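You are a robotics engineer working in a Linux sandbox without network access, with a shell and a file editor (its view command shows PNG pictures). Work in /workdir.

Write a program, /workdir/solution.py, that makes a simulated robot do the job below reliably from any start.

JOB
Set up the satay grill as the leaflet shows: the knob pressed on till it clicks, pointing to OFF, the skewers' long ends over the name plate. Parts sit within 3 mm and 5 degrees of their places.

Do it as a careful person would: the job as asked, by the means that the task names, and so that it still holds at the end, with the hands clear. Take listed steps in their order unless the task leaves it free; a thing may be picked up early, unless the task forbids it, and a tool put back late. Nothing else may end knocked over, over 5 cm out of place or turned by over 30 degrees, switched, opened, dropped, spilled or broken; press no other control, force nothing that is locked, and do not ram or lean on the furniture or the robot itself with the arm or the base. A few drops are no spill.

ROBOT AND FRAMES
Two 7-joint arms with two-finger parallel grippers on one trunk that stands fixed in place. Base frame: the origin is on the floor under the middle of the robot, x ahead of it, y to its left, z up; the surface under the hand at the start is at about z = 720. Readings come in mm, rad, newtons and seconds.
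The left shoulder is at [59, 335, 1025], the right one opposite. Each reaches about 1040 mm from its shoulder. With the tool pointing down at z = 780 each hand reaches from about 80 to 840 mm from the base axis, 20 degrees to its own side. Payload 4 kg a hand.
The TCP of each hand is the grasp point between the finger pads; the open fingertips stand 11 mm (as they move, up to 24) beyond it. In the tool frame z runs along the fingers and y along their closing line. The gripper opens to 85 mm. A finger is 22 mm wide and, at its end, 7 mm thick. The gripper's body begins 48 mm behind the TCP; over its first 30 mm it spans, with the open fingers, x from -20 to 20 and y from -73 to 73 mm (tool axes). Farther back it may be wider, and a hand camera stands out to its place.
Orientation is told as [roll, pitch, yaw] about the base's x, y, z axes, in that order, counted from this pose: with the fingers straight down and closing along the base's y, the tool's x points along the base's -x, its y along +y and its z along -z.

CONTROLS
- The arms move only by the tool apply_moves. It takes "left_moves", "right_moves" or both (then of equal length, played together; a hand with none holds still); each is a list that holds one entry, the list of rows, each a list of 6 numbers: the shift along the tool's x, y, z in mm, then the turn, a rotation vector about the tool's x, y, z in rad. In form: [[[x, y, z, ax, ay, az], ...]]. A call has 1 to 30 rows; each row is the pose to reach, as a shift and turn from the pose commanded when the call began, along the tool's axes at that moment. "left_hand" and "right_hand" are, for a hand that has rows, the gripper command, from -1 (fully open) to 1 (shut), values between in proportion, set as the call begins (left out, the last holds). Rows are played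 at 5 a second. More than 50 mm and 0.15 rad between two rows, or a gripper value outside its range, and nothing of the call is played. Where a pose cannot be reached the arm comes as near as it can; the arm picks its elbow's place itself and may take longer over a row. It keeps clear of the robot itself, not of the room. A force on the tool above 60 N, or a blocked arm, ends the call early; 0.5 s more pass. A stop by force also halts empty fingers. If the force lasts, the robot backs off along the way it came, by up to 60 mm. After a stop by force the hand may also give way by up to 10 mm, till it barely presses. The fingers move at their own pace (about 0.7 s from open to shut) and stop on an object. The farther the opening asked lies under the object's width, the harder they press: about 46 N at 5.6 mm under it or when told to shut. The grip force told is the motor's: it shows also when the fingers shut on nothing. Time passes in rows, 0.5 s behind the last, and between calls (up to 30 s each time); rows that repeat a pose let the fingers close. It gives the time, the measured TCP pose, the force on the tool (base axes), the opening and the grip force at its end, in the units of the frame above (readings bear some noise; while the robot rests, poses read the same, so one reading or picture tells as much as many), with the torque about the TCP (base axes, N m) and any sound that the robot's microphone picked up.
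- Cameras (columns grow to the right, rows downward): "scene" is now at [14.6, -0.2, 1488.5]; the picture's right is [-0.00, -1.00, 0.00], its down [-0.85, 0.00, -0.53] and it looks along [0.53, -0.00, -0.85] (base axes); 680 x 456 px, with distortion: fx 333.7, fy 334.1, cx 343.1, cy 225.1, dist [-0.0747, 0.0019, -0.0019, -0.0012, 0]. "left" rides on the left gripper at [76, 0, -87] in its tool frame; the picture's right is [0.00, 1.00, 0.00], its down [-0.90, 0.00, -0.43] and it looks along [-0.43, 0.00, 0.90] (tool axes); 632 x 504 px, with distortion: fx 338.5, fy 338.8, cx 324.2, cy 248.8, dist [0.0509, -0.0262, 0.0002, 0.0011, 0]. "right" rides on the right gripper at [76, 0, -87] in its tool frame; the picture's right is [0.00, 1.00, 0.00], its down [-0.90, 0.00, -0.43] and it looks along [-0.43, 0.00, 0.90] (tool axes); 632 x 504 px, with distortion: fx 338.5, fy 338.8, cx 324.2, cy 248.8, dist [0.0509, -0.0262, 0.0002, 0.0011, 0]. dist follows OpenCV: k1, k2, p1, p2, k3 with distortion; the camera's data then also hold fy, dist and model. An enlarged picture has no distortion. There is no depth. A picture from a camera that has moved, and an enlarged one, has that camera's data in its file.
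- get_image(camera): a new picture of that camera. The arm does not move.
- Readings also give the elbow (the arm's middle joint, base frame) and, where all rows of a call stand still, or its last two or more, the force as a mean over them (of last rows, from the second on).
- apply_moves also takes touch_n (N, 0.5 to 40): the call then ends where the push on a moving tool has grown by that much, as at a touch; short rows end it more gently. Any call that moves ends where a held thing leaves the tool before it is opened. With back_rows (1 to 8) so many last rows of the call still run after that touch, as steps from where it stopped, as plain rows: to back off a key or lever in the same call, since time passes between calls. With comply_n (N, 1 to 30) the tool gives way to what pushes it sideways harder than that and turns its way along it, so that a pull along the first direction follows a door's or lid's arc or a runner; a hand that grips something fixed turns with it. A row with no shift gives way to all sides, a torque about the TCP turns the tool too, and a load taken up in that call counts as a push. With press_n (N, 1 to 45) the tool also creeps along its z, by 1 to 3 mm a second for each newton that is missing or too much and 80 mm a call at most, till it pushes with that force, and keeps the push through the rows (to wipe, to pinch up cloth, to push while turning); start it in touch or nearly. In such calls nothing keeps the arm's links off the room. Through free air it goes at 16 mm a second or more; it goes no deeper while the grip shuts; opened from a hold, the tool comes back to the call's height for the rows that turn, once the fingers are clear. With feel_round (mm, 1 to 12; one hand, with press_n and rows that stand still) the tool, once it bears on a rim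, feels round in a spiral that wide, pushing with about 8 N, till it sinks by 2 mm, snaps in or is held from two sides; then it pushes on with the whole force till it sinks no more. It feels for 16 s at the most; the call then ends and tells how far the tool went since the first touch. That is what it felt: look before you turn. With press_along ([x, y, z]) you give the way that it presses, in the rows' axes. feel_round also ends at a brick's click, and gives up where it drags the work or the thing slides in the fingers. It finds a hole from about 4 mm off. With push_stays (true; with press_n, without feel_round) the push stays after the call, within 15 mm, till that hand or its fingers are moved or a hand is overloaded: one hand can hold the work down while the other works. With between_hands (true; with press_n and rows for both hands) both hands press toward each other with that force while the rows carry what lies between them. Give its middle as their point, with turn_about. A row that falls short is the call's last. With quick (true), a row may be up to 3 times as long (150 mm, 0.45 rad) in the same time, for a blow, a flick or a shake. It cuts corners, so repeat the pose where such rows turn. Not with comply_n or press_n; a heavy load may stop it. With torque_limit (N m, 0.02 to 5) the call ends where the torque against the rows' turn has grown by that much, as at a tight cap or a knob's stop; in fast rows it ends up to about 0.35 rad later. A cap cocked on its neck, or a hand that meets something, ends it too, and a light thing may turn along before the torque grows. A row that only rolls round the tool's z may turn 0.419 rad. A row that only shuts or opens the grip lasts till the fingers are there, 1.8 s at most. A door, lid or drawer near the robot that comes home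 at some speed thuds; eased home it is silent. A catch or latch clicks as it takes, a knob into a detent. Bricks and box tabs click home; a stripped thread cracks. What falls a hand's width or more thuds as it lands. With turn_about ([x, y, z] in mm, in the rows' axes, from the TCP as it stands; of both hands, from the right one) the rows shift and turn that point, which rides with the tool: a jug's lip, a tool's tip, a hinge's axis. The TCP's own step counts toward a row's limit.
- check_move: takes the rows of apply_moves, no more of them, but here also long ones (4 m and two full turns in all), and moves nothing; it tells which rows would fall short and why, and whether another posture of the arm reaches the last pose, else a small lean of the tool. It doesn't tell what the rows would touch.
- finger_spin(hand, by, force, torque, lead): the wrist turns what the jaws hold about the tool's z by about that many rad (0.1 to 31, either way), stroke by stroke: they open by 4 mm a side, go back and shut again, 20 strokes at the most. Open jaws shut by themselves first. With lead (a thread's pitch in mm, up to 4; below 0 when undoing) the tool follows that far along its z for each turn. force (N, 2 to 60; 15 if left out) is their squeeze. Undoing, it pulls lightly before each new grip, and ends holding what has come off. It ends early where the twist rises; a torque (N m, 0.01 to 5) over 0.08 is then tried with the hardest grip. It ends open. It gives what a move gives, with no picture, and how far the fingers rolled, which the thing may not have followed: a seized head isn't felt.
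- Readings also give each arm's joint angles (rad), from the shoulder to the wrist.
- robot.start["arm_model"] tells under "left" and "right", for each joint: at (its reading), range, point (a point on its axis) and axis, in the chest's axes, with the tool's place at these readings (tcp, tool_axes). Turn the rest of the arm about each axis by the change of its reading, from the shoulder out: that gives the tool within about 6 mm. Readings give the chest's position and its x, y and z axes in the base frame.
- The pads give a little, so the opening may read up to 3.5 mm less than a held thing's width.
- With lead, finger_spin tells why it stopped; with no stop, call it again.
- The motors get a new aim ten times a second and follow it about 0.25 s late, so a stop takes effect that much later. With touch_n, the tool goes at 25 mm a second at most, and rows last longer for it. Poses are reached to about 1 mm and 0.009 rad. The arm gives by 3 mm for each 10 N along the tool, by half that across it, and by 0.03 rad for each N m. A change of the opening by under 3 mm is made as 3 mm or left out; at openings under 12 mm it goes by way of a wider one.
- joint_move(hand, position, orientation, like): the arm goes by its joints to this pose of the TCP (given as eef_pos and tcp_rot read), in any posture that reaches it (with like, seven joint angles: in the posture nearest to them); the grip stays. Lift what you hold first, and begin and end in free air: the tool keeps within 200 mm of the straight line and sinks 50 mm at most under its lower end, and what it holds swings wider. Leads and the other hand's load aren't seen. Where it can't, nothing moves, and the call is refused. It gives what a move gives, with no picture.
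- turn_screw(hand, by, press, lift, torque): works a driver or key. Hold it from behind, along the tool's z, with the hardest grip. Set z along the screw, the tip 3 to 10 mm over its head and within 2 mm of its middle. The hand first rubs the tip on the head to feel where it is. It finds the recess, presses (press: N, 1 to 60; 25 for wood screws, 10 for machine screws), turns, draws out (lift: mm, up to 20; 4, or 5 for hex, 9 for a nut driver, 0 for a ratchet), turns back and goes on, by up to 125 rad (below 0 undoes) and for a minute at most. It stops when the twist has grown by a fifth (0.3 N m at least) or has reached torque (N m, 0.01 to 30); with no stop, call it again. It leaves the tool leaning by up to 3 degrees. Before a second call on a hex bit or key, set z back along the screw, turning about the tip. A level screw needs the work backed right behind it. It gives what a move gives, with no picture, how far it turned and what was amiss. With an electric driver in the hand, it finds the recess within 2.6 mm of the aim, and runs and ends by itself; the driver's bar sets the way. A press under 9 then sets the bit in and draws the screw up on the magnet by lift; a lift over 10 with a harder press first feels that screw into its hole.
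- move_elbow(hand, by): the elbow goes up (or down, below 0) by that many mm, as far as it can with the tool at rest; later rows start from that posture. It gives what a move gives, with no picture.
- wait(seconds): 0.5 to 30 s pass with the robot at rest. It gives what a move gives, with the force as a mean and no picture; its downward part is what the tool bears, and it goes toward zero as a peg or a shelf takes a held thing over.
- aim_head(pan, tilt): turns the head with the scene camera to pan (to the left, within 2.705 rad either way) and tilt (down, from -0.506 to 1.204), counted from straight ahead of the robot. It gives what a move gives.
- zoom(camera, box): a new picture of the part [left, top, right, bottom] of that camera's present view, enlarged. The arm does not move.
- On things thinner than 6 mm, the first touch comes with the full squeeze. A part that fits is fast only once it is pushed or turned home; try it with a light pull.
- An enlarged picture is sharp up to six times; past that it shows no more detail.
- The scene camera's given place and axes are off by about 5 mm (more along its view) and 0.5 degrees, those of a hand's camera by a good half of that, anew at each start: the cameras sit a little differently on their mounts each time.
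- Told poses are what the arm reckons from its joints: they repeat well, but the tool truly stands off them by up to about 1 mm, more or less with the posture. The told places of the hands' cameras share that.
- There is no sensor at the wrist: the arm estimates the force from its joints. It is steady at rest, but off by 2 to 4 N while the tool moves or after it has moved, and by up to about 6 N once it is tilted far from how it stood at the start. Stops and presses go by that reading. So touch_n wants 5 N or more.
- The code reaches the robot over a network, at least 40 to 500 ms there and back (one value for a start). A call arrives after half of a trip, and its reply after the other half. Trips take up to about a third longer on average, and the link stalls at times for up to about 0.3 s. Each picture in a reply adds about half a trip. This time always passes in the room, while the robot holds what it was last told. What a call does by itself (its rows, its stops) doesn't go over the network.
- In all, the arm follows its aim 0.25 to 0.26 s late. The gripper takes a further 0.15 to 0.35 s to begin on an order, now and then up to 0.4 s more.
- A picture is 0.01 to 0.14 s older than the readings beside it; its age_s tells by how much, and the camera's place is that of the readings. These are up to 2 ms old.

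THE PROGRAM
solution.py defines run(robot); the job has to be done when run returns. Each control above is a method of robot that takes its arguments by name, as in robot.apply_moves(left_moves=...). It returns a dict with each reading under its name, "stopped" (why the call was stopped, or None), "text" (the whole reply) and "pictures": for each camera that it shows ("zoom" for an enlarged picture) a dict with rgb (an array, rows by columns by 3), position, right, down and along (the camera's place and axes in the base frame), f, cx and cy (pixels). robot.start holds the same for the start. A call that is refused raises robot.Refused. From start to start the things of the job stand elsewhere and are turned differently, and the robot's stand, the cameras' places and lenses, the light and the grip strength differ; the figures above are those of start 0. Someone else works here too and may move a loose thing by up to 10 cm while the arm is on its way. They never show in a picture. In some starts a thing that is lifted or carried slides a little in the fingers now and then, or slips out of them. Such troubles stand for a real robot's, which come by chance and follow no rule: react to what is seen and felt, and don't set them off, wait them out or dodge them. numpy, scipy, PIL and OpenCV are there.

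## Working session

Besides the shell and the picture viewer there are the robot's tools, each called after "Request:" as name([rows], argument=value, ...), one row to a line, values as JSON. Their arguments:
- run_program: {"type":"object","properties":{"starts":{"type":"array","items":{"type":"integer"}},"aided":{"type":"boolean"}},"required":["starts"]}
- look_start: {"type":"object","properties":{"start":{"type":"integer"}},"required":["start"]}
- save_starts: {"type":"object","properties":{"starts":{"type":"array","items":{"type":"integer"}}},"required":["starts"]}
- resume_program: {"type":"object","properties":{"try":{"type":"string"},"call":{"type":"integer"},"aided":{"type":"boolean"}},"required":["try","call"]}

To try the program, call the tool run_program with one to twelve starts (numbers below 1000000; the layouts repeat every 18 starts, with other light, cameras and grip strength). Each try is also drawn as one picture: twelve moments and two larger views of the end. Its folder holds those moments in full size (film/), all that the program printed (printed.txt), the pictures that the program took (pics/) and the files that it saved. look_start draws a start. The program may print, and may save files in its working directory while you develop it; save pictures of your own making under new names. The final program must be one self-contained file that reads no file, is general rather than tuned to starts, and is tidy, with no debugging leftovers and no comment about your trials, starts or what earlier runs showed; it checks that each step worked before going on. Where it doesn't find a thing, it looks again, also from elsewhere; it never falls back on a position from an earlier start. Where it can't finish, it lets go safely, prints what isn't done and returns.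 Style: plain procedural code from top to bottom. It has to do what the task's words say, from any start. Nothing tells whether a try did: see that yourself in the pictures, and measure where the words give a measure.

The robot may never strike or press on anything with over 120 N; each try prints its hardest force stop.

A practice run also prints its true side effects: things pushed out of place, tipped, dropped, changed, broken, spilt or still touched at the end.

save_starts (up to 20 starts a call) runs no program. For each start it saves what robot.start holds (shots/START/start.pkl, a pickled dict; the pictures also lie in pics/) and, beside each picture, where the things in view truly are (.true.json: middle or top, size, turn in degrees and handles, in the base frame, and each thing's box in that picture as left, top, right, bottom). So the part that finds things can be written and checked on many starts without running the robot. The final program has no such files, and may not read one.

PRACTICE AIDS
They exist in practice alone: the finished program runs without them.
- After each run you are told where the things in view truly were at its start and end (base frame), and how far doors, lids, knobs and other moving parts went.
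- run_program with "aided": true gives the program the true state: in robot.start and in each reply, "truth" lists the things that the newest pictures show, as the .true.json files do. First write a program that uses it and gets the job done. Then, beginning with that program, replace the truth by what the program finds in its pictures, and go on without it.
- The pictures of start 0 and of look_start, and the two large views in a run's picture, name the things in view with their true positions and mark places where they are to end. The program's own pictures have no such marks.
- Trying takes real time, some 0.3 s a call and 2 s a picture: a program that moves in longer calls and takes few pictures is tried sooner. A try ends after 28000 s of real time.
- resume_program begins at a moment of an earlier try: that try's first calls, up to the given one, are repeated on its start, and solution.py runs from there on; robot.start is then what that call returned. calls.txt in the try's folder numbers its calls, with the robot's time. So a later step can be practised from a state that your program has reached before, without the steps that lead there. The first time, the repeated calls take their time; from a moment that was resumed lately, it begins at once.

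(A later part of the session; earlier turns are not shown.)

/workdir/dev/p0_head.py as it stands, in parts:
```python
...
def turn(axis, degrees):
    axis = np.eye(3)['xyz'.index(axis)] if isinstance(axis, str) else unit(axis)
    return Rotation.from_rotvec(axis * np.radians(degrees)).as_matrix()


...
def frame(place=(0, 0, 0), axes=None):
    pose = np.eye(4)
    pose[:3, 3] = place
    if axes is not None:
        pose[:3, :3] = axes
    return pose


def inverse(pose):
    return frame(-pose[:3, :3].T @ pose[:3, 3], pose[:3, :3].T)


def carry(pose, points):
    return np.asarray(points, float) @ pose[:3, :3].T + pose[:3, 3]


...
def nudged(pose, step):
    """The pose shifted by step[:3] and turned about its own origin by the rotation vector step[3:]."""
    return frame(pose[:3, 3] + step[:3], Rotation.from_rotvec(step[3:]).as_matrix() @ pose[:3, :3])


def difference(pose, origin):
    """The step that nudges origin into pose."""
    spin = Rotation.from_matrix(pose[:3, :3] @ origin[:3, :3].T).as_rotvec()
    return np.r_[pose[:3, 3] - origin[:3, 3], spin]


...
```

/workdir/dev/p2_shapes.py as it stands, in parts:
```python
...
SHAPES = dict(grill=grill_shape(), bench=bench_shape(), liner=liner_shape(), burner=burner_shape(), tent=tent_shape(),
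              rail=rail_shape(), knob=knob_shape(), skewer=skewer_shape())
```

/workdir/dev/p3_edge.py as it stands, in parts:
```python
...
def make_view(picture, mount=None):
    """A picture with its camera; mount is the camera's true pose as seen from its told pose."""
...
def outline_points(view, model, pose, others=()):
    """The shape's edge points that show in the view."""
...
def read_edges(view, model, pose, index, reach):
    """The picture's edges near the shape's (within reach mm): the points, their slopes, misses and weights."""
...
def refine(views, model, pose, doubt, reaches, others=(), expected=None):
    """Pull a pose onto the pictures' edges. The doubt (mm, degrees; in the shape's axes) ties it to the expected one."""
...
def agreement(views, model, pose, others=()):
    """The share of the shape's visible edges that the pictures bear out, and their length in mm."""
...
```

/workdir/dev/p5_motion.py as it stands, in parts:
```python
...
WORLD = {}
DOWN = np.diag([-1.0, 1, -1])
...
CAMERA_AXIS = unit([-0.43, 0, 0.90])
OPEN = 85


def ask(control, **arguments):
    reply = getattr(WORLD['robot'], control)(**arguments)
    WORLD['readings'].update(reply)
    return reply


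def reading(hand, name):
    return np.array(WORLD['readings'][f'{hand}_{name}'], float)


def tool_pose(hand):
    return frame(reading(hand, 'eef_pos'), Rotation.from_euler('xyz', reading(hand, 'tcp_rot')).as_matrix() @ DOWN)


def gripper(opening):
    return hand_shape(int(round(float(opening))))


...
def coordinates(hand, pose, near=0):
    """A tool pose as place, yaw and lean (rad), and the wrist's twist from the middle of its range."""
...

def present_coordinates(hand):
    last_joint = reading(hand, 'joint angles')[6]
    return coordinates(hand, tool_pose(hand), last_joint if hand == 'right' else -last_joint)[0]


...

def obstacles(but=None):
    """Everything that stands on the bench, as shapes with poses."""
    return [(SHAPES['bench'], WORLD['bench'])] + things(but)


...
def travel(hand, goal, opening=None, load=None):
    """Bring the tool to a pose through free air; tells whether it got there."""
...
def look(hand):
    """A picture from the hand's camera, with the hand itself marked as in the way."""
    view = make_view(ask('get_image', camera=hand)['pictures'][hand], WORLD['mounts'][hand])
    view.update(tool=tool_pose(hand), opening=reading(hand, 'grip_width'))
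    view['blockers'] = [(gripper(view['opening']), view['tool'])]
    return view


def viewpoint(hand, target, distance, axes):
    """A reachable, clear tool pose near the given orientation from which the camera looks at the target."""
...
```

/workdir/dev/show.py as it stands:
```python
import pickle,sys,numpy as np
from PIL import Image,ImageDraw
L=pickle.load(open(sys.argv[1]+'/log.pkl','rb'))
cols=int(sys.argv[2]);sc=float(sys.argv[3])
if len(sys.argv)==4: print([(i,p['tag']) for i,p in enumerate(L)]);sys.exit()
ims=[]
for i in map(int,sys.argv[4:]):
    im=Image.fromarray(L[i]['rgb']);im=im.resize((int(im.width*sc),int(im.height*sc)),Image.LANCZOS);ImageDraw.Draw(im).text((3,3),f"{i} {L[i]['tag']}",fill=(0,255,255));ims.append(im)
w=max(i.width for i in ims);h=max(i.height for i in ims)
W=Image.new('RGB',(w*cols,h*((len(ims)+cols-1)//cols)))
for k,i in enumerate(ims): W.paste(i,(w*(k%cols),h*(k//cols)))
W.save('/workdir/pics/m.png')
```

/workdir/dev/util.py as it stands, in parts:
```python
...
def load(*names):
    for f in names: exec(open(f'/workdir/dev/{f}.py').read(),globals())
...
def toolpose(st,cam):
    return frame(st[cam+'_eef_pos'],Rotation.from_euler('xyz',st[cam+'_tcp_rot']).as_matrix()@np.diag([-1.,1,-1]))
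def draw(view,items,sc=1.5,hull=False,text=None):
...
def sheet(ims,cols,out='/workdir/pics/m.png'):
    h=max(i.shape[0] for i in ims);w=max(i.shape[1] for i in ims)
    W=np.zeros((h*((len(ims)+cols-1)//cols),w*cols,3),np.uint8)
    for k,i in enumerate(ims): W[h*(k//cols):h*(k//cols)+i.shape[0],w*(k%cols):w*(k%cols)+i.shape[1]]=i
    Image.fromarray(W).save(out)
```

```bash
cd /workdir; head -70 runs/007_start5/printed.txt | cut -c1-170
```

```text
far t 3.6 err [ 0.3 -0.2 -0.5] [ 0. -0. -2.] | at [ 0.3 -0.2 -0.5] [ 0.  0. -2.] [0.298, 0.724, -0.394, 1.164, 0.267, 1.3, 0.897] 
hold t 4.8 err [-0.1  0.1  0.5] [ 2. -2.  2.] | at [-0.1  0.1  0.5] [ 2. -2.  2.] [0.297, 0.723, -0.396, 1.166, 0.267, 1.3, 0.899] 
hold t 6.1 err [-0.1  0.1  0.4] [2. 0. 2.] | at [-0.1  0.1  0.4] [2. 0. 2.] [0.297, 0.723, -0.396, 1.166, 0.267, 1.3, 0.899] 
hold t 7.3 err [-0.1  0.1  0.4] [2. 0. 2.] | at [-0.1  0.1  0.4] [2. 0. 2.] [0.297, 0.723, -0.396, 1.166, 0.267, 1.3, 0.899] 
shift0 0.3 t 8.3 err [0.6 0.  0.4] [2. 0. 2.] | at [0.9 0.  0.4] [2. 0. 2.] [0.297, 0.726, -0.396, 1.162, 0.267, 1.302, 0.901] 
shift0 0.6 t 9.3 err [0.3 0.  0.4] [2. 0. 2.] | at [0.9 0.  0.4] [2. 0. 2.] [0.297, 0.726, -0.396, 1.162, 0.267, 1.302, 0.901] 
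shift0 0.9 t 10.3 err [0.  0.  0.4] [2. 0. 2.] | at [0.9 0.  0.4] [2. 0. 2.] [0.297, 0.726, -0.396, 1.162, 0.267, 1.302, 0.901] 
shift0 1.2 t 11.2 err [-0.3  0.   0.4] [2. 0. 2.] | at [0.9 0.  0.4] [2. 0. 2.] [0.297, 0.726, -0.396, 1.162, 0.267, 1.302, 0.901] 
shift0 1.5 t 12.2 err [0.4 0.  0.6] [2. 0. 2.] | at [1.9 0.  0.6] [2. 0. 2.] [0.297, 0.728, -0.394, 1.157, 0.267, 1.304, 0.902] 
shift0 1.2 t 13.2 err [0.7 0.  0.7] [2. 0. 2.] | at [1.9 0.  0.7] [2. 0. 2.] [0.297, 0.728, -0.394, 1.157, 0.267, 1.304, 0.902] 
shift0 0.9 t 14.2 err [-0.2  0.   0.3] [ 2. -2.  2.] | at [0.7 0.  0.3] [ 2. -2.  2.] [0.297, 0.724, -0.396, 1.162, 0.267, 1.302, 0.901] 
shift0 0.6 t 15.2 err [0.1 0.  0.2] [2. 0. 2.] | at [0.7 0.  0.2] [2. 0. 2.] [0.297, 0.726, -0.396, 1.162, 0.267, 1.302, 0.901] 
shift0 0.3 t 16.2 err [0.4 0.  0.2] [2. 0. 2.] | at [0.7 0.  0.2] [2. 0. 2.] [0.297, 0.726, -0.396, 1.162, 0.267, 1.302, 0.901] 
shift0 0 t 17.1 err [-0.1 -0.2  0.5] [2. 0. 2.] | at [-0.1 -0.2  0.5] [2. 0. 2.] [0.297, 0.723, -0.396, 1.166, 0.267, 1.3, 0.899] 
shift1 0.3 t 18.1 err [-0.1 -0.5  0.6] [2. 0. 2.] | at [-0.1 -0.2  0.6] [2. 0. 2.] [0.297, 0.723, -0.396, 1.166, 0.267, 1.3, 0.899] 
shift1 0.6 t 19.1 err [-0.1  0.6  0.5] [2. 0. 2.] | at [-0.1  1.2  0.5] [2. 0. 2.] [0.298, 0.724, -0.396, 1.162, 0.267, 1.302, 0.897] 
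shift1 0.9 t 20.1 err [-0.1  0.2  0.5] [2. 0. 2.] | at [-0.1  1.1  0.5] [2. 0. 2.] [0.298, 0.724, -0.396, 1.162, 0.267, 1.3, 0.897] 
shift1 1.2 t 21.1 err [-0.1 -0.1  0.5] [2. 0. 2.] | at [-0.1  1.1  0.5] [2. 0. 2.] [0.298, 0.724, -0.396, 1.162, 0.267, 1.3, 0.897] 
shift1 1.5 t 22.1 err [-0.1  0.8  0.2] [2. 0. 2.] | at [-0.1  2.3  0.2] [2. 0. 2.] [0.3, 0.726, -0.396, 1.161, 0.267, 1.302, 0.897] 
shift1 1.2 t 23.0 err [0.  1.  0.2] [2. 0. 2.] | at [0.  2.2 0.2] [2. 0. 2.] [0.3, 0.726, -0.396, 1.161, 0.267, 1.302, 0.897] 
shift1 0.9 t 24.0 err [0.  0.2 0.3] [ 2. -2.  2.] | at [0.  1.1 0.3] [ 2. -2.  2.] [0.298, 0.724, -0.396, 1.164, 0.267, 1.3, 0.899] 
shift1 0.6 t 25.0 err [0.  0.5 0.2] [2. 0. 2.] | at [0.  1.1 0.2] [2. 0. 2.] [0.298, 0.724, -0.396, 1.164, 0.267, 1.3, 0.897] 
shift1 0.3 t 26.0 err [0.  0.8 0.2] [2. 0. 2.] | at [0.  1.1 0.2] [2. 0. 2.] [0.298, 0.724, -0.396, 1.164, 0.267, 1.3, 0.897] 
shift1 0 t 27.0 err [-0.3  0.   0.7] [2. 0. 2.] | at [-0.3  0.   0.7] [2. 0. 2.] [0.297, 0.723, -0.396, 1.166, 0.267, 1.3, 0.899] 
shift2 0.3 t 28.0 err [-0.3  0.   0.3] [2. 0. 2.] | at [-0.3  0.   0.6] [2. 0. 2.] [0.297, 0.723, -0.396, 1.166, 0.267, 1.3, 0.899] 
shift2 0.6 t 28.9 err [-0.3  0.   0. ] [2. 0. 2.] | at [-0.3  0.   0.6] [2. 0. 2.] [0.297, 0.723, -0.396, 1.166, 0.267, 1.3, 0.899] 
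shift2 0.9 t 29.9 err [ 0.  -0.1  0.6] [ 2. -2.  2.] | at [ 0.  -0.1  1.5] [ 2. -2.  2.] [0.297, 0.723, -0.396, 1.164, 0.267, 1.302, 0.899] 
shift2 1.2 t 30.9 err [ 0.  -0.1  0.2] [2. 0. 2.] | at [ 0.  -0.1  1.4] [2. 0. 2.] [0.297, 0.723, -0.396, 1.164, 0.267, 1.302, 0.899] 
shift2 1.5 t 31.9 err [ 0.  -0.1 -0.1] [2. 0. 2.] | at [ 0.  -0.1  1.4] [2. 0. 2.] [0.297, 0.723, -0.396, 1.164, 0.267, 1.302, 0.899] 
shift2 1.2 t 32.9 err [ 0.  -0.1  0.2] [2. 0. 2.] | at [ 0.  -0.1  1.4] [2. 0. 2.] [0.297, 0.723, -0.396, 1.164, 0.267, 1.302, 0.899] 
shift2 0.9 t 33.9 err [ 0.  -0.1  0.5] [2. 0. 2.] | at [ 0.  -0.1  1.4] [2. 0. 2.] [0.297, 0.723, -0.396, 1.164, 0.267, 1.302, 0.899] 
shift2 0.6 t 34.9 err [ 0.  -0.1  0.8] [2. 0. 2.] | at [ 0.  -0.1  1.4] [2. 0. 2.] [0.297, 0.723, -0.396, 1.164, 0.267, 1.302, 0.899] 
shift2 0.3 t 35.8 err [-0.1 -0.2 -0.2] [2. 0. 2.] | at [-0.1 -0.2  0.1] [2. 0. 2.] [0.297, 0.723, -0.396, 1.166, 0.267, 1.3, 0.899] 
shift2 0 t 36.8 err [-0.1 -0.2  0.2] [2. 0. 2.] | at [-0.1 -0.2  0.2] [2. 0. 2.] [0.297, 0.723, -0.396, 1.166, 0.267, 1.3, 0.899] 
turn3 3 t 37.8 err [-0.1 -0.2  0.2] [-1. -0.  2.] | at [-0.1 -0.2  0.2] [2. 0. 2.] [0.297, 0.723, -0.396, 1.166, 0.267, 1.3, 0.899] 
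turn3 6 t 38.8 err [-0.1 -0.2  0.2] [-4. -0.  2.] | at [-0.1 -0.2  0.2] [2. 0. 2.] [0.297, 0.723, -0.396, 1.166, 0.267, 1.3, 0.899] 
turn3 9 t 39.8 err [-0.1 -0.3  0.3] [ 2. -2.  2.] | at [-0.1 -0.3  0.3] [11. -2.  2.] [0.29, 0.719, -0.4, 1.173, 0.262, 1.292, 0.902] 
turn3 12 t 40.8 err [-0.1 -0.3  0.2] [-1. -2.  2.] | at [-0.1 -0.3  0.2] [11. -2.  2.] [0.29, 0.721, -0.4, 1.173, 0.262, 1.292, 0.902] 
turn3 15 t 41.7 err [-0.1 -0.3  0.2] [-4. -2.  2.] | at [-0.1 -0.3  0.2] [11. -2.  2.] [0.29, 0.721, -0.4, 1.173, 0.262, 1.292, 0.902] 
turn3 12 t 42.7 err [-0.1 -0.3  0.2] [-1. -2.  2.] | at [-0.1 -0.3  0.2] [11. -2.  2.] [0.29, 0.721, -0.4, 1.173, 0.262, 1.292, 0.902] 
turn3 9 t 43.7 err [-0.1 -0.3  0.2] [ 2. -2.  2.] | at [-0.1 -0.3  0.2] [11. -2.  2.] [0.29, 0.721, -0.4, 1.173, 0.262, 1.292, 0.902] 
turn3 6 t 44.7 err [-0.1 -0.3  0.2] [ 5. -2.  2.] | at [-0.1 -0.3  0.2] [11. -2.  2.] [0.29, 0.721, -0.4, 1.173, 0.262, 1.292, 0.902] 
turn3 3 t 45.7 err [-0.1 -0.2  0.2] [-1.  0. -0.] | at [-0.1 -0.2  0.2] [ 2. -0. -0.] [0.297, 0.723, -0.396, 1.166, 0.267, 1.3, 0.899] 
turn3 0 t 46.7 err [-0.1 -0.2  0.3] [ 2. -2.  2.] | at [-0.1 -0.2  0.3] [ 2. -2.  2.] [0.297, 0.723, -0.396, 1.166, 0.267, 1.3, 0.899] 
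turn4 3 t 47.6 err [-0.1 -0.2  0.3] [ 2. -5.  2.] | at [-0.1 -0.2  0.3] [ 2. -2.  2.] [0.297, 0.723, -0.396, 1.166, 0.267, 1.3, 0.899] 
turn4 6 t 48.6 err [ 0.  -0.1  0.2] [4. 1. 2.] | at [ 0.  -0.1  0.2] [4. 7. 2.] [0.295, 0.73, -0.398, 1.155, 0.264, 1.311, 0.904] 
turn4 9 t 49.6 err [ 0.  -0.2  0.3] [ 4. -2.  2.] | at [ 0.  -0.2  0.3] [4. 7. 2.] [0.295, 0.73, -0.396, 1.155, 0.264, 1.311, 0.904] 
turn4 12 t 50.6 err [ 0.  -0.2  0.3] [ 4. -5.  2.] | at [ 0.  -0.2  0.3] [4. 7. 2.] [0.295, 0.73, -0.396, 1.155, 0.264, 1.311, 0.904] 
turn4 15 t 51.6 err [ 0.1 -0.2  0.4] [3. 1. 2.] | at [ 0.1 -0.2  0.4] [ 3. 16.  2.] [0.293, 0.735, -0.398, 1.143, 0.258, 1.323, 0.908] 
turn4 12 t 52.6 err [ 0.1 -0.2  0.3] [3. 4. 2.] | at [ 0.1 -0.2  0.3] [ 3. 16.  2.] [0.293, 0.735, -0.398, 1.143, 0.258, 1.323, 0.908] 
turn4 9 t 53.5 err [ 0.  -0.2  0.3] [ 4. -2.  2.] | at [ 0.  -0.2  0.3] [4. 7. 2.] [0.295, 0.73, -0.396, 1.155, 0.264, 1.311, 0.904] 
turn4 6 t 54.5 err [ 0.  -0.2  0.3] [4. 1. 2.] | at [ 0.  -0.2  0.3] [4. 7. 2.] [0.295, 0.73, -0.396, 1.155, 0.264, 1.311, 0.904] 
turn4 3 t 55.5 err [-0.2 -0.2  0.3] [ 2. -3.  2.] | at [-0.2 -0.2  0.3] [2. 0. 2.] [0.297, 0.723, -0.396, 1.166, 0.267, 1.3, 0.899] 
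turn4 0 t 56.5 err [-0.1 -0.2  0.3] [2. 0. 2.] | at [-0.1 -0.2  0.3] [2. 0. 2.] [0.297, 0.723, -0.396, 1.166, 0.267, 1.3, 0.899] 
turn5 3 t 57.5 err [-0.1 -0.2  0.2] [ 2.  0. -1.] | at [-0.1 -0.2  0.2] [2. 0. 2.] [0.297, 0.723, -0.396, 1.166, 0.267, 1.3, 0.899] 
turn5 6 t 58.5 err [-0.1 -0.2  0.3] [ 2.  0. -4.] | at [-0.1 -0.2  0.3] [2. 0. 2.] [0.297, 0.723, -0.396, 1.166, 0.267, 1.3, 0.899] 
turn5 9 t 59.5 err [-0.1 -0.2  0.2] [2. 0. 2.] | at [-0.1 -0.2  0.2] [ 2.  0. 11.] [0.295, 0.723, -0.398, 1.166, 0.269, 1.3, 0.908] 
turn5 12 t 60.5 err [-0.1 -0.2  0.3] [ 2.  0. -1.] | at [-0.1 -0.2  0.3] [ 2.  0. 11.] [0.295, 0.723, -0.398, 1.166, 0.269, 1.3, 0.908] 
turn5 15 t 61.4 err [-0.1 -0.2  0.3] [ 2.  0. -4.] | at [-0.1 -0.2  0.3] [ 2.  0. 11.] [0.295, 0.723, -0.398, 1.166, 0.269, 1.3, 0.908] 
turn5 12 t 62.4 err [-0.1 -0.2  0.3] [ 2.  0. -1.] | at [-0.1 -0.2  0.3] [ 2.  0. 11.] [0.295, 0.723, -0.398, 1.166, 0.269, 1.3, 0.908] 
turn5 9 t 63.4 err [-0.1 -0.2  0.3] [2. 0. 2.] | at [-0.1 -0.2  0.3] [ 2.  0. 11.] [0.295, 0.723, -0.398, 1.166, 0.269, 1.3, 0.908] 
turn5 6 t 64.4 err [-0.1 -0.2  0.3] [2. 0. 5.] | at [-0.1 -0.2  0.3] [ 2.  0. 11.] [0.295, 0.723, -0.398, 1.166, 0.269, 1.3, 0.908] 
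turn5 3 t 65.4 err [-0.1 -0.2  0.3] [ 2.  0. -1.] | at [-0.1 -0.2  0.3] [2. 0. 2.] [0.297, 0.723, -0.396, 1.166, 0.267, 1.3, 0.899] 
turn5 0 t 66.4 err [-0.1 -0.2  0.3] [2. 0. 2.] | at [-0.1 -0.2  0.3] [2. 0. 2.] [0.297, 0.723, -0.396, 1.166, 0.267, 1.3, 0.899] 
return0 1 t 68.3 err [0. 0. 0.] [ 2. -2.  2.] | at [0. 0. 0.] [ 2. -2.  2.] [0.297, 0.723, -0.394, 1.166, 0.267, 1.299, 0.899] 
return0 -1 t 70.3 err [ 0.2 -0.5  0. ] [ 2. -0. -0.] | at [ 0.2 -0.5  0. ] [ 2. -0. -0.] [0.297, 0.724, -0.394, 1.164, 0.265, 1.3, 0.901] 
return1 1 t 72.3 err [ 0.3 -0.3  0.3] [ 2. -2.  2.] | at [ 0.3 -0.3  0.3] [ 2. -2.  2.] [0.297, 0.723, -0.393, 1.164, 0.265, 1.3, 0.901] 
return1 -1 t 74.5 err [0.2 0.2 0.3] [2. 0. 2.] | at [0.2 0.2 0.3] [2. 0. 2.] [0.298, 0.724, -0.393, 1.164, 0.265, 1.3, 0.901] 
return2 1 t 76.5 err [ 0.3 -0.1 -0.1] [2. 0. 2.] | at [ 0.3 -0.1 -0.1] [2. 0. 2.] [0.298, 0.724, -0.391, 1.164, 0.264, 1.3, 0.901] 
return2 -1 t 78.4 err [ 0.3 -0.3  0.1] [ 2. -2.  2.] | at [ 0.3 -0.3  0.1] [ 2. -2.  2.] [0.298, 0.723, -0.391, 1.164, 0.264, 1.299, 0.902] 
```

```bash
cd /workdir; export OMP_NUM_THREADS=1 OPENBLAS_NUM_THREADS=1; cat > dev/c1.py <<'EOF'
import numpy as np,cv2
exec(open('/workdir/dev/util.py').read())
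load('p0_head','p1_solid','p2_shapes','p3_edge','p5_motion')
np.set_printoptions(suppress=True,linewidth=200,precision=2)
L=pickle.load(open('runs/006_start5/log.pkl','rb'))
p=L[0];print({k:v for k,v in p.items() if k in('position','right','down','along','f','fy','cx','cy','dist','age_s')},p['st']['right_eef_pos'],p['st']['right_tcp_rot'])
for p in L[:8]:
    v=make_view(p);T=inverse(toolpose(p['st'],'right'))@v['told'];print(T[:3,3],np.degrees(Rotation.from_matrix(T[:3,:3]).as_euler('xyz')))
G=frame((585,-4.3,735))
for i in (0,1,2,35,36,37):
    p=L[i];v=make_view(p);h=p['cam'];tool=toolpose(p['st'],h);v['blockers']=[(gripper(p['st'][h+'_grip_width']),tool)]
    g=refine([v],SHAPES['grill'],G,(5,5,5,1,1,1),(5,4,3,2.5,2,1.5,1,1,.7,.7,.5,.5))
    d=difference(inverse(v['told'])@G@inverse(g)@v['told'],np.eye(4))
    print(i,d[:3],np.degrees(d[3:]),agreement([v],SHAPES['grill'],g))
    m=v['blockers'][0][0];v['blockers']=[]
    g=refine([v],m,tool,(3,3,3,.5,.5,.5),(4,3,2.5,2,1.5,1,1,.7,.7,.5,.5))
    d=difference(inverse(v['told'])@tool@inverse(g)@v['told'],np.eye(4))
    print('   fingers',d[:3],np.degrees(d[3:]),agreement([v],m,g))
EOF
python3 dev/c1.py
```

```text
{'position': array([ 575.2,   81.4, 1067.6]), 'right': array([ 1.,  0., -0.]), 'down': array([ 0.  , -0.9 ,  0.43]), 'along': array([-0.  , -0.43, -0.9 ]), 'f': 338.5, 'cx': 324.2, 'cy': 248.8, 'fy': 338.8, 'dist': array([ 0.05, -0.03,  0.  ,  0.  ,  0.  ]), 'age_s': 0.044} [575.1, 5.1, 979.6] [-0.002, 0.002, -1.569]
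[ 76.48   0.06 -87.85] [-25.45  -0.05  89.96]
[ 76.56  -0.05 -87.57] [-25.48  -0.08  89.94]
[ 76.2   -0.36 -87.7 ] [-25.55   0.    89.88]
[ 76.42  -0.28 -87.86] [-25.45  -0.09  89.97]
[ 76.5    0.22 -87.5 ] [-25.54  -0.02  89.99]
[ 76.29   0.1  -87.62] [-25.44   0.02  90.01]
[ 76.6    0.33 -87.6 ] [-25.41  -0.02  89.98]
[ 76.72  -0.27 -87.75] [-25.55   0.08  89.98]
0 [-3.   -3.4  -0.12] [-0.36  0.16 -0.34] (np.float64(0.7274794626694363), np.float64(5808.415792887595))
   fingers [-0.44 -1.57  0.57] [-0.07 -0.19  1.2 ] (np.float64(0.5928967614456394), np.float64(337.3354533240231))
1 [-3.02 -2.01  0.88] [-0.41  0.04 -0.28] (np.float64(0.6646622790501001), np.float64(6028.761105746507))
   fingers [-0.56 -0.03  0.86] [ 0.08 -0.36 -0.1 ] (np.float64(0.4336042216624904), np.float64(337.3354533240231))
2 [-2.01 -0.7   1.02] [-0.15  0.18 -0.4 ] (np.float64(0.7619035595492502), np.float64(5561.880495026857))
   fingers [-0.62 -0.86  1.03] [-0.14 -0.3  -0.18] (np.float64(0.42843508199659047), np.float64(337.3354533240231))
35 [-0.44 -4.1  -1.66] [-0.55 -0.1   0.64] (np.float64(0.50964927007595), np.float64(5739.386217133651))
   fingers [ 3.56  2.68 -1.64] [ 2.35 -1.72  0.54] (np.float64(0.4023487433629269), np.float64(337.3354533240231))
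36 [ 0.43 -0.44 -0.99] [ 0.35 -0.38  0.59] (np.float64(0.4676552317400538), np.float64(5745.906542382028))
   fingers [ 1.29  1.71 -0.85] [ 1.57 -0.99 -0.26] (np.float64(0.37081710335705903), np.float64(337.3354533240231))
37 [2.3  4.19 0.57] [ 0.77 -0.53  0.3 ] (np.float64(0.36562852515554384), np.float64(5632.891470418048))
   fingers [-2.45 -0.64  0.54] [ 0.43  0.38 -1.3 ] (np.float64(0.4069978304175902), np.float64(337.3354533240231))
```

```bash
cd /workdir; export OMP_NUM_THREADS=1 OPENBLAS_NUM_THREADS=1; head -12 runs/006_start5/calls.txt | cut -c1-200; cat > dev/c2.py <<'EOF'
import numpy as np,cv2
exec(open('/workdir/dev/util.py').read())
load('p0_head','p1_solid','p2_shapes','p3_edge','p5_motion')
np.set_printoptions(suppress=True,linewidth=200,precision=2)
L=pickle.load(open('runs/006_start5/log.pkl','rb'))
print([ (p['st']['t']) for p in L[:5]])
M=nudged(np.eye(4),np.r_[-2.7,-2,.6,np.radians([-.3,.1,-.35])])
ims=[]
for i in (0,3,23,25):
    p=L[i];v=make_view(p,M);h=p['cam'];tool=toolpose(p['st'],h)
    im=draw(v,[(gripper(p['st'][h+'_grip_width']),tool)],2.2)
    im=(255*(im/255.)**.6).astype(np.uint8)
    ims.append(im[600:1050,200:1200])
sheet(ims,2)
EOF
python3 dev/c2.py
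```

```text
1 3.7 s apply_moves
2 7.3 s apply_moves
3 7.4 s get_image
4 11.1 s apply_moves
5 11.2 s get_image
6 14.9 s apply_moves
7 14.9 s get_image
8 19.4 s apply_moves
9 19.4 s get_image
10 22.1 s apply_moves
11 23.7 s apply_moves
12 24.9 s apply_moves
[7.3, 11.1, 14.9, 19.4, 32.4]
```

View /workdir/pics/m.png

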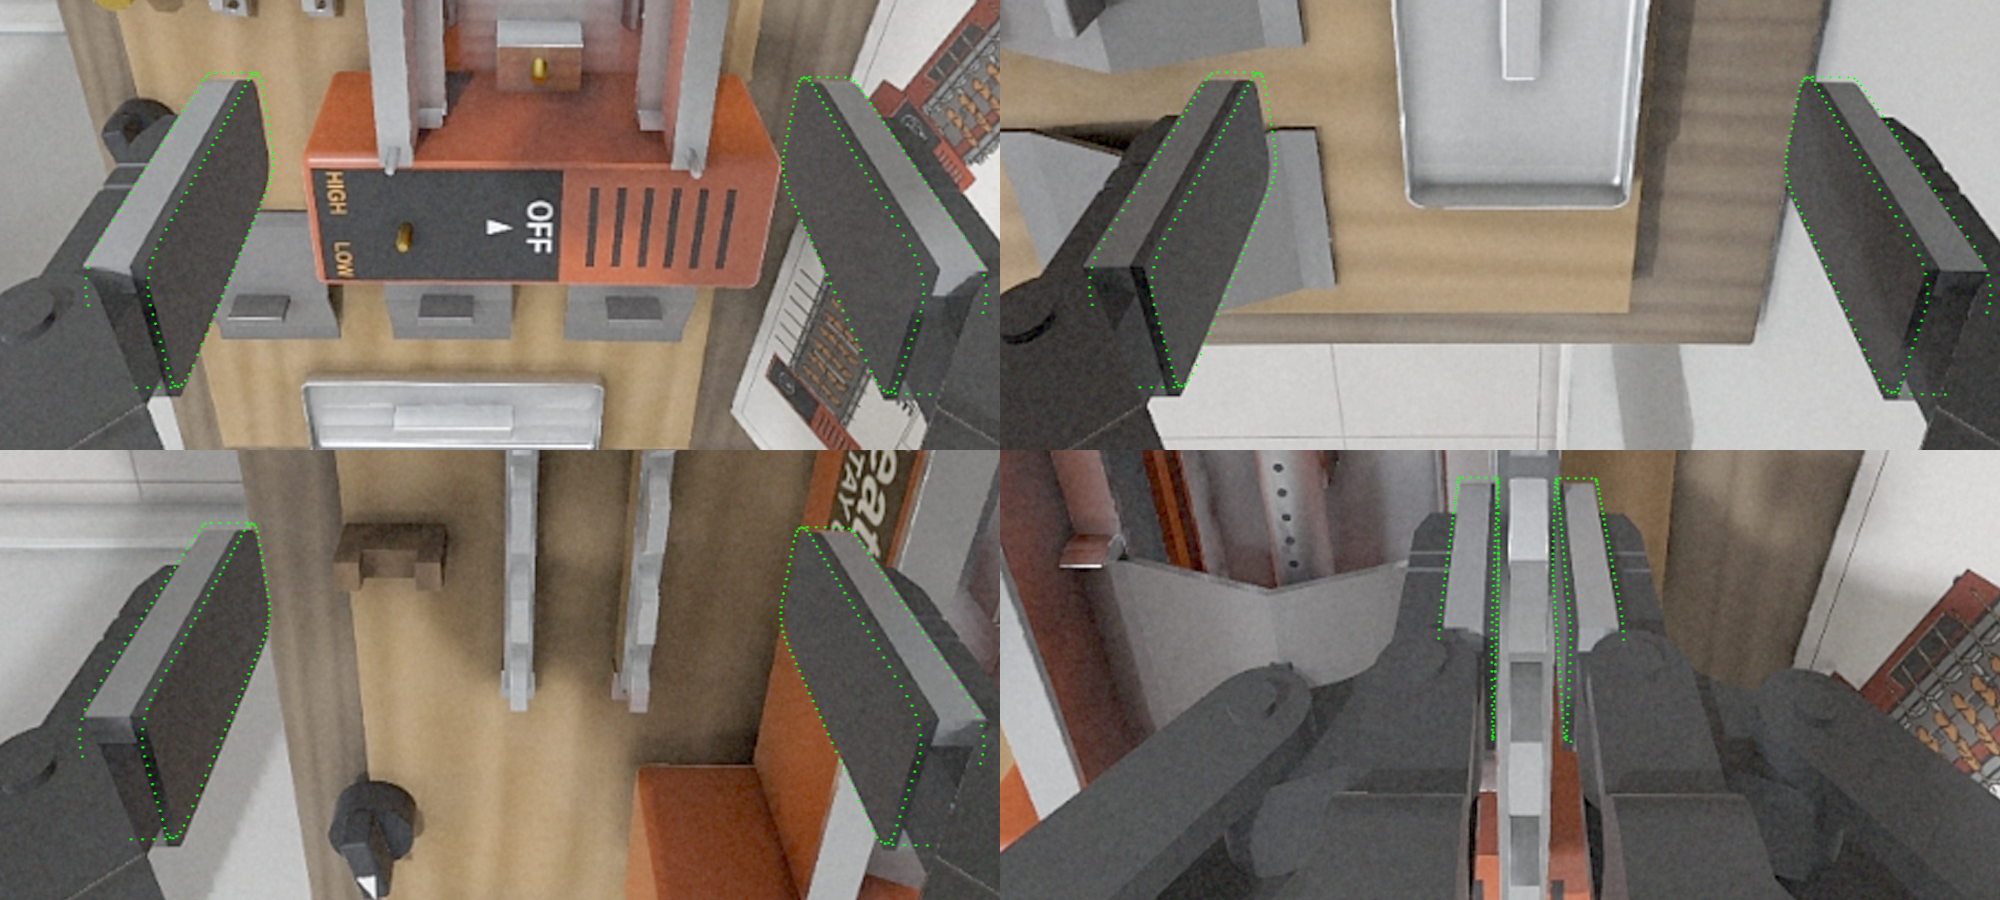

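```bash
cd /workdir; grep -n "touch_n" runs/006_start5/printed.txt | grep -iv "\]  \[\"" | head -5 | cut -c1-420; grep -n "press_n" runs/006_start5/printed.txt | cut -c1-420; grep -n -A12 "== tent \[ 535" runs/006_start5/printed.txt | cut -c1-200
python3 - <<'EOF'
import re
s=open('/workdir/dev/p5_motion.py').read()
a=s.index("def present_coordinates"); b=s.index("def obstacles")
new='''def aim(hand):
    """The pose last asked of the tool."""
    return WORLD['aims'][hand]


def present_coordinates(hand):
    last_joint = reading(hand, 'joint angles')[6]
    return coordinates(hand, aim(hand), last_joint if hand == 'right' else -last_joint)[0]


def pose_at(point):
    return frame(point[:3], (Rotation.from_rotvec([*point[4:], 0]) * Rotation.from_rotvec([0, 0, point[3]])).as_matrix() @ DOWN)


def play(hand, poses, opening=None, **options):
    """Run the tool through the poses, one a row; ends early if the robot stops or falls short."""
    if opening is not None:
        options[f'{hand}_hand'] = float(np.clip(1 - 2 * opening / OPEN, -1, 1))
    for first in range(0, len(poses), 30):
        batch = poses[first:first + 30]
        steps = [inverse(aim(hand)) @ pose for pose in batch]
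        rows = [np.r_[step[:3, 3], Rotation.from_matrix(step[:3, :3]).as_rotvec()].tolist() for step in steps]
        reply = ask('apply_moves', **{f'{hand}_moves': [rows]}, **options)
        miss = np.abs(difference(batch[-1], tool_pose(hand)) / MOTOR_STEP).max()
        WORLD['aims'][hand] = tool_pose(hand) if reply['stopped'] or miss > 3 else batch[-1]
        if reply['stopped'] or miss > 10:
            break
    return reply


def glide(hand, points, pace=40, opening=None):
    """Move through the points (see coordinates), easing in and out at each; pace is in mm a row."""
    poses, here = [], present_coordinates(hand)
    for there in points:
        rows = max(np.linalg.norm(there[:3] - here[:3]) / pace, np.linalg.norm(there[3:] - here[3:]) / 0.14)
        count = int(np.ceil(rows)) + 2
        speeds = np.minimum(np.minimum(np.arange(count) + 1, np.arange(count)[::-1] + 0.5) / 2, 1)
        poses += [pose_at(here + part * (there - here)) for part in np.cumsum(speeds) / speeds.sum()]
        here = there
    return play(hand, poses + poses[-1:] * 2, opening)


def straight(start, end, pace):
    """Rows from one pose to another nearby."""
    step = difference(end, start)
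    count = int(np.ceil(np.linalg.norm(step * (1, 1, 1, 150, 150, 150)) / pace + 1e-6))
    return [nudged(start, step * k / count) for k in range(1, count + 1)]


def step_to(hand, pose, pace=12):
    play(hand, straight(aim(hand), pose, pace) + [pose] * 2)


def settle(hand, pose):
    """Step to the pose and take up the whole motor steps by which the tool misses it."""
    step_to(hand, pose)
    for _ in range(2):
        miss = difference(pose, tool_pose(hand)) / MOTOR_STEP
        if np.abs(miss).max() > 0.6:
            WORLD['aims'][hand] = nudged(pose, -np.round(miss) * (np.abs(miss) > 0.6) * MOTOR_STEP)
            step_to(hand, pose)


def creep(hand, poses, pace=3, force=9):
    """Move slowly through the poses, ending at a touch."""
    rows = [row for a, b in zip([aim(hand)] + poses, poses) for row in straight(a, b, pace)]
    return play(hand, rows + rows[-1:], touch_n=force)


def set_opening(hand, opening):
    play(hand, [aim(hand)] * 5, opening)
    return reading(hand, 'grip_width')


'''
s=s[:a]+new+s[b:]
s=s.replace("OPEN = 85\n","OPEN = 85\nMOTOR_STEP = np.r_[1, 1, 1, np.radians([0.5, 0.5, 0.5])]\n")
open('/workdir/dev/p5_motion.py','w').write(s)
EOF
cat > dev/p6_calib.py <<'EOF'


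# ---------------------------------------------------------------- the grill's place and the cameras' mounts

def fit_mount(views, grill, grill_doubt):
    """Fit the level grill's pose, a camera's mount and each view's small error to the grill's edges."""
    model = SHAPES['grill']
    doubt = np.r_[grill_doubt, grill_doubt, 2, 1e-4, 1e-4, grill_doubt / 200, [2.5] * 3, [0.005] * 3,
                  np.tile([0.4] * 3 + [0.001] * 3, len(views))]
    errors = np.zeros(len(doubt))
    for step, reach in enumerate((5, 4, 3, 2.5, 2, 1.5, 1, 1, 0.7, 0.7, 0.5, 0.5)):
        pose = nudged(grill, errors[:6])
        stiffness, pull = np.diag(doubt ** -2), -errors / doubt ** 2
        for k, view in enumerate(views):
            own = slice(12 + 6 * k, 18 + 6 * k)
            view['pose'] = view['told'] @ nudged(np.eye(4), errors[6:12] + errors[own])
            if step % 3 == 0:
                view['shown'] = outline_points(view, model, pose)
            if len(view['shown']) > 3:
                points, slopes, miss, weight = read_edges(view, model, pose, view['shown'], reach)
                axes = view['told'][:3, :3]
                rows = np.zeros((len(points), len(errors)))
                rows[:, :6] = np.c_[slopes, np.cross(points - pose[:3, 3], slopes)]
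                rows[:, 6:12] = rows[:, own] = -np.c_[slopes @ axes, np.cross(points - view['pose'][:3, 3], slopes) @ axes]
                stiffness += rows.T @ (rows * weight[:, None])
                pull += rows.T @ (weight * miss)
        errors += np.linalg.solve(stiffness, pull)
    return nudged(np.eye(4), errors[6:12]), nudged(grill, errors[:6])


def calibrate(hand, grill_doubt):
    """Look at the grill from several places and sides, to learn its pose and how the hand's camera sits."""
    side, views = (1 if hand == 'left' else -1), []
    for yaw, pitch, x, y in ((90, 0, 0, 60), (135, 25, 0, 0), (180, 0, -40, 140), (180, 25, -40, -60), (270, 0, 0, 0)):
        axes = WORLD['grill'][:3, :3] @ turn('z', side * yaw) @ turn('y', pitch) @ DOWN
        travel(hand, viewpoint(hand, carry(WORLD['grill'], (x, side * y - 20, 70)), 290, axes), OPEN)
        views.append(look(hand))
    WORLD['mounts'][hand], WORLD['grill'] = fit_mount(views, WORLD['grill'], grill_doubt)
    return views
EOF
python3 - <<'EOF'
import numpy as np
from scipy.spatial.transform import Rotation as R
D=np.diag([-1.,1,-1]);print(R.from_euler('y',25,degrees=True).as_matrix()@D@np.array([-.43,0,.9]))
EOF
```

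```text
17:   [28.6] right n=10 {'touch_n': 9} pos [534.4, -425.5, 764.8] rot [0.005, 0.0, 3.14] F [-1.5, 0.1, 1.3] w 23.0 0.2 elb -410.0 j7 0.098  ["right joints allow a turn about the tool's z of: [4.189, -3.84]"]
30:   [52.8] right n=28 {'touch_n': 9} pos [586.0, -5.7, 784.6] rot [0.002, 0.0, -1.572] F [0.2, 0.2, 1.4] w 12.2 61.9 elb -212.0 j7 0.754  ["right joints allow a turn about the tool's z of: [4.538, -2.618]"]
47:   [74.5] right n=9 {'touch_n': 9} pos [390.0, 9.7, 777.0] rot [-0.003, 0.002, 1.566] F [1.0, 0.7, 0.9] w 27.5 0.1 elb -98.8 j7 -2.145  ["right joints allow a turn about the tool's z of: [1.571, -6.283]"]
66:   [97.8] right n=8 {'touch_n': 9} pos [586.0, -25.0, 803.5] rot [-0.007, 0.0, 1.564] F [-1.9, 0.3, 2.3] w 15.7 61.9 elb -126.9 j7 -1.943  ["right joints allow a turn about the tool's z of: [1.396, -5.76]"]
83:   [117.0] right n=10 {'touch_n': 9} pos [424.8, -302.8, 778.5] rot [-0.004, -0.002, 3.114] F [0.1, -0.3, 1.0] w 17.3 0.0 elb -334.0 j7 -0.202  ["right joints allow a turn about the tool's z of: [4.189, -4.363]"]
233:   [335.7] right n=8 {'press_n': 20} pos [521.4, -174.5, 865.8] rot [0.004, -0.012, 3.138] F [-4.5, 0.5, 19.6] w 12.2 61.3 elb -264.9 j7 -0.354  ["right joints allow a turn about the tool's z of: [3.665, -4.189]"]
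235:   [337.9] right n=8 {'press_n': 45} pos [521.4, -174.2, 865.7] rot [0.005, -0.007, 3.136] F [-11.9, -2.2, 44.9] w 12.2 61.3 elb -265.0 j7 -0.358  ["right joints allow a turn about the tool's z of: [3.665, -4.189]"]
103:== tent [ 535. -301.  735.] yaw 0.00 tilt 0.0
104-   [145.6] right n=19 {'right_hand': -1.0} pos [542.2, -301.4, 836.2] rot [0.005, -0.002, -3.136] F [-0.4, 0.5, 1.4] w 84.8 0.1 elb -340.9 j7 -0.15  ["right joints allow a turn about the tool's z 
105-truth {'name': 'flame tent', 'centre': [535.0, -301.0, 751.0], 'size': [76.0, 108.0, 32.0], 'yaw': 0.0, 'tilt': 0, 'foot_top_z': [735.0, 767.0]}
106-seen [ 534.9 -302.4  735.5] yaw -1.44 tilt 0.0 (np.float64(0.6462299663585059), np.float64(937.2836858011809))
107-plan 2.5 [ 534.92 -302.35  778.7 ] [ -0.02   0.07 178.56] 17
108-   [148.4] right n=5 {'right_hand': 0.6} pos [542.3, -301.4, 836.5] rot [0.005, -0.002, -3.136] F [-0.5, 0.6, 1.3] w 16.6 0.1 elb -340.9 j7 -0.15  ["right joints allow a turn about the tool's z of
109-   [149.8] right n=4 {'right_hand': 0.6} pos [535.0, -302.1, 810.2] rot [-0.003, 0.0, 3.116] F [-0.7, 0.4, 1.0] w 16.6 0.0 elb -341.0 j7 -0.173  ["right joints allow a turn about the tool's z of: 
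110-   [151.0] right n=3 {} pos [535.2, -301.9, 811.5] rot [-0.003, 0.0, 3.116] F [-1.3, 0.6, -0.2] w 16.6 0.0 elb -342.3 j7 -0.173  ["right joints allow a turn about the tool's z of: [3.84, -4.014]"]
111-   [152.2] right n=3 {} pos [535.1, -303.2, 810.5] rot [0.005, 0.0, 3.115] F [-0.7, 1.7, 0.3] w 16.6 0.1 elb -338.9 j7 -0.18  ["right joints allow a turn about the tool's z of: [3.84, -4.014]"]
112-   [154.6] right n=9 {'touch_n': 9} pos [534.2, -302.7, 777.8] rot [0.007, -0.001, 3.116] F [-0.6, 1.6, 1.1] w 16.6 0.1 elb -336.8 j7 -0.188  ["right joints allow a turn about the tool's z of: [3.
113-short -0.8914779723309323
114-   [156.9] right n=5 {'right_hand': 1.0} pos [534.2, -302.7, 777.9] rot [0.007, -0.001, 3.116] F [-0.7, 1.6, 1.2] w 0.0 49.7 elb -336.8 j7 -0.188  ["right joints allow a turn about the tool's z of
115-   [158.5] right n=5 {} pos [534.7, -301.7, 799.1] rot [0.005, 0.0, 3.115] F [0.4, 1.2, -2.4] w 0.0 49.7 elb -338.0 j7 -0.183  ["right joints allow a turn about the tool's z of: [3.84, -4.014]"]
[ 0.00935591  0.         -0.99740286]
```

```bash
cd /workdir; grep -o "j7 [-0-9.]* .*" runs/006_start5/printed.txt | sed 's/^j7 [-0-9.]* //; s/"[a-z]* joints allow[^"]*"//' | sed 's/[0-9.]\+/N/g' | sort | uniq -c; sed -n '96,102p;230,237p' runs/006_start5/printed.txt | cut -c1-400; python3 dev/show.py runs/006_start5 3 0.9 14 17 29 33 40 41
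```

```text
    245  []
      1 stopped in row N (left hand): the force on the tool changed by as much as was asked; the commanded pose now lies on the row's line, as far along as the tool got [, "stopped in row N (left hand): the force on the tool changed by as much as was asked; the commanded pose now lies on the row's line, as far along as the tool got"]
      4 stopped in row N (right hand): the force on the tool changed by as much as was asked; the commanded pose now lies on the row's line, as far along as the tool got [, "stopped in row N (right hand): the force on the tool changed by as much as was asked; the commanded pose now lies on the row's line, as far along as the tool got"]
short 25.399999999999977
at [ 0.83 -1.3  24.67] [-0.05 -0.1  -0.2 ]
   [137.3] right n=5 {'right_hand': 0.65} pos [586.6, 77.9, 862.3] rot [0.002, 0.0, -1.578] F [-1.1, 0.6, -1.9] w 14.7 0.1 elb -154.1 j7 0.733  ["right joints allow a turn about the tool's z of: [4.189, -2.443]"]
   [139.3] right n=7 {} pos [586.9, 78.0, 915.1] rot [0.002, 0.0, -1.578] F [-1.9, -0.5, -0.9] w 14.7 0.0 elb -153.1 j7 0.759  ["right joints allow a turn about the tool's z of: [4.014, -2.443]"]
   [140.7] right n=4 {'right_hand': -1.0} pos [587.5, 84.4, 894.7] rot [0.0, 0.0, -1.578] F [-0.9, -0.2, 2.1] w 84.8 0.0 elb -147.3 j7 0.75  ["right joints allow a turn about the tool's z of: [4.014, -2.443]"]
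RESULT tent [-0.06 -0.01 -2.23] [ 2.69 -1.12 -0.6 ] (np.float64(0.16838714151003883), np.float64(864.6214783042028)) [([587.0, 80.0, 822.0], 90.0, 15)]
cpu 2.1
   [331.4] right n=3 {} pos [521.5, -174.8, 873.1] rot [0.004, -0.017, 3.138] F [0.4, 0.5, -1.0] w 12.2 61.6 elb -267.1 j7 -0.353  ["right joints allow a turn about the tool's z of: [3.665, -4.189]"]
   [333.5] right n=11 {'touch_n': 9} pos [521.5, -174.6, 865.8] rot [0.004, -0.017, 3.138] F [0.6, 1.0, 0.2] w 12.2 61.2 elb -264.9 j7 -0.353 stopped in row 7 (right hand): the force on the tool changed by as much as was asked; the commanded pose now lies on the row's line, as far along as the tool got ["right joints allow a turn about the tool's z of: [3.665, -4.189]", "stopped in row 7 (right ha
short 11.699999999999932
   [335.7] right n=8 {'press_n': 20} pos [521.4, -174.5, 865.8] rot [0.004, -0.012, 3.138] F [-4.5, 0.5, 19.6] w 12.2 61.3 elb -264.9 j7 -0.354  ["right joints allow a turn about the tool's z of: [3.665, -4.189]"]
knob at [-0.01  0.41 12.75] [-0.16  0.21  0.  ]
   [337.9] right n=8 {'press_n': 45} pos [521.4, -174.2, 865.7] rot [0.005, -0.007, 3.136] F [-11.9, -2.2, 44.9] w 12.2 61.3 elb -265.0 j7 -0.358  ["right joints allow a turn about the tool's z of: [3.665, -4.189]"]
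knob at [ 0.18  0.67 12.65] [-0.21 -0.08 -0.11]
at [ 0.18  0.67 12.65] [-0.21 -0.08 -0.11]
```

View /workdir/pics/m.png

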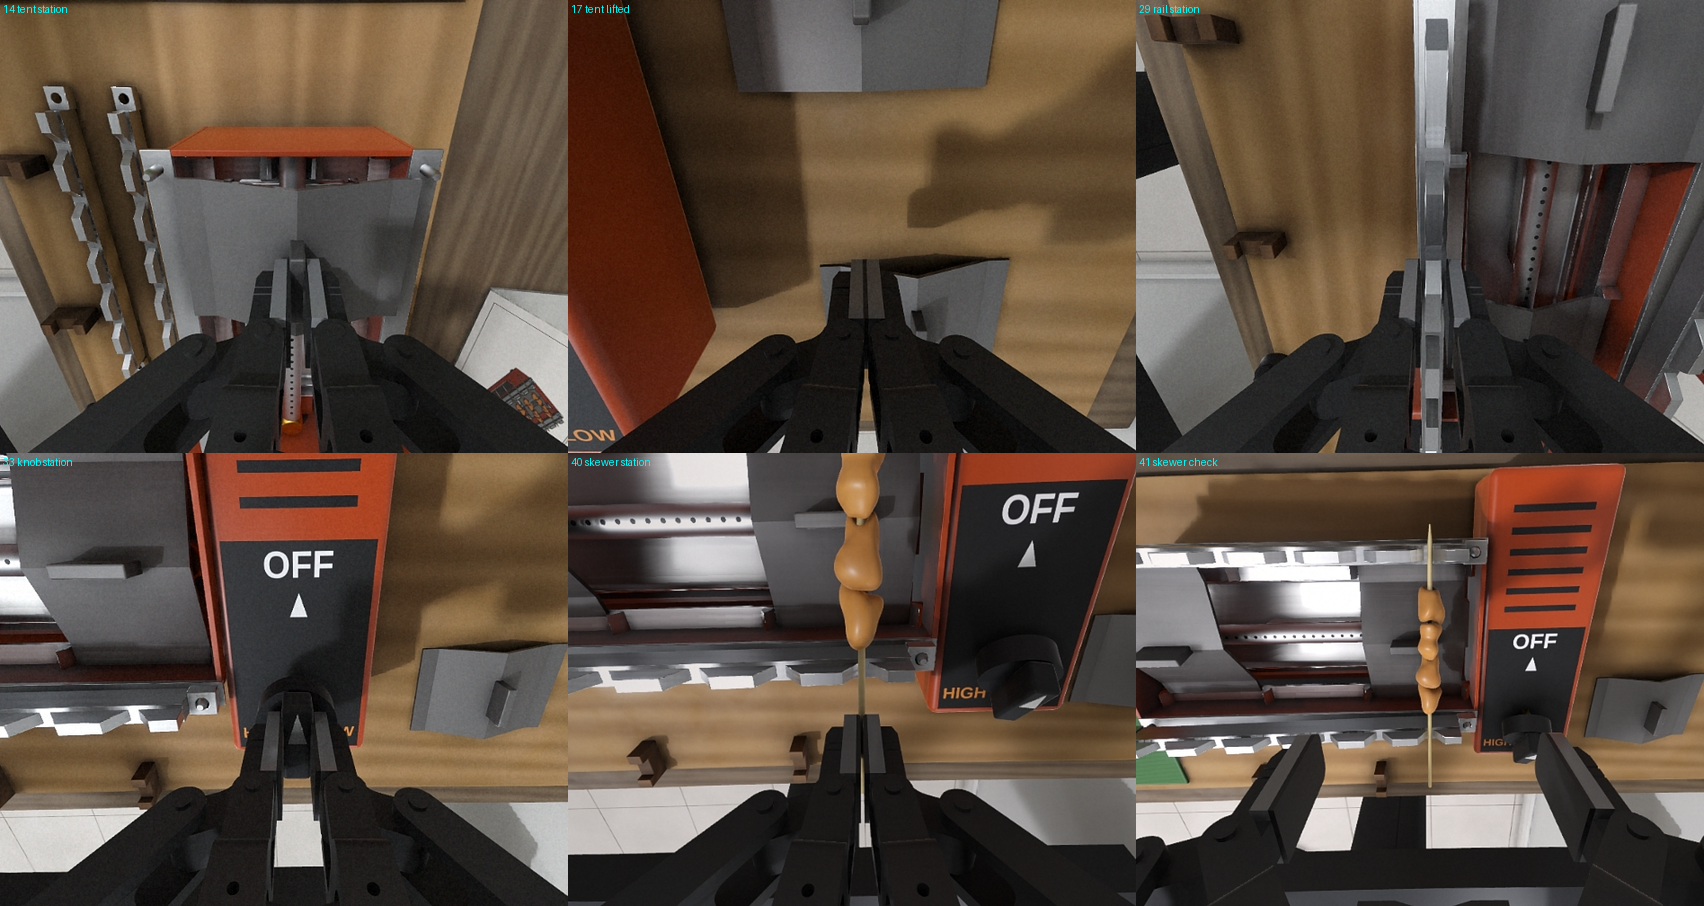

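```bash
cd /workdir; df -h . | tail -1; du -sh runs; ls runs/006_start5/pics | head -8; ls runs/006_start5/pics | wc -l; cat runs/006_start5/pics/$(ls runs/006_start5/pics | grep json | head -4 | tail -1); ls shots/0 shots/0/pics
```

```text
/dev/vda        252G  1.7G   80G   3% /
215M	runs
000_left.json
000_left.png
000_right.json
000_right.png
000_scene.json
000_scene.png
004_right.json
004_right.png
130
{"position": [575.2, 81.4, 1067.6], "right": [1.0, 0.0026, -0.0029], "down": [0.0035, -0.9038, 0.428], "along": [-0.0015, -0.428, -0.9038], "f": 338.5, "cx": 324.2, "cy": 248.8, "fy": 338.8, "dist": [0.0509, -0.0262, 0.0002, 0.0011, 0], "model": "radial", "age_s": 0.044}shots/0:
pics
start.pkl

shots/0/pics:
000_left.json
000_left.png
000_left.true.json
000_right.json
000_right.png
000_right.true.json
000_scene.json
000_scene.png
000_scene.true.json
```

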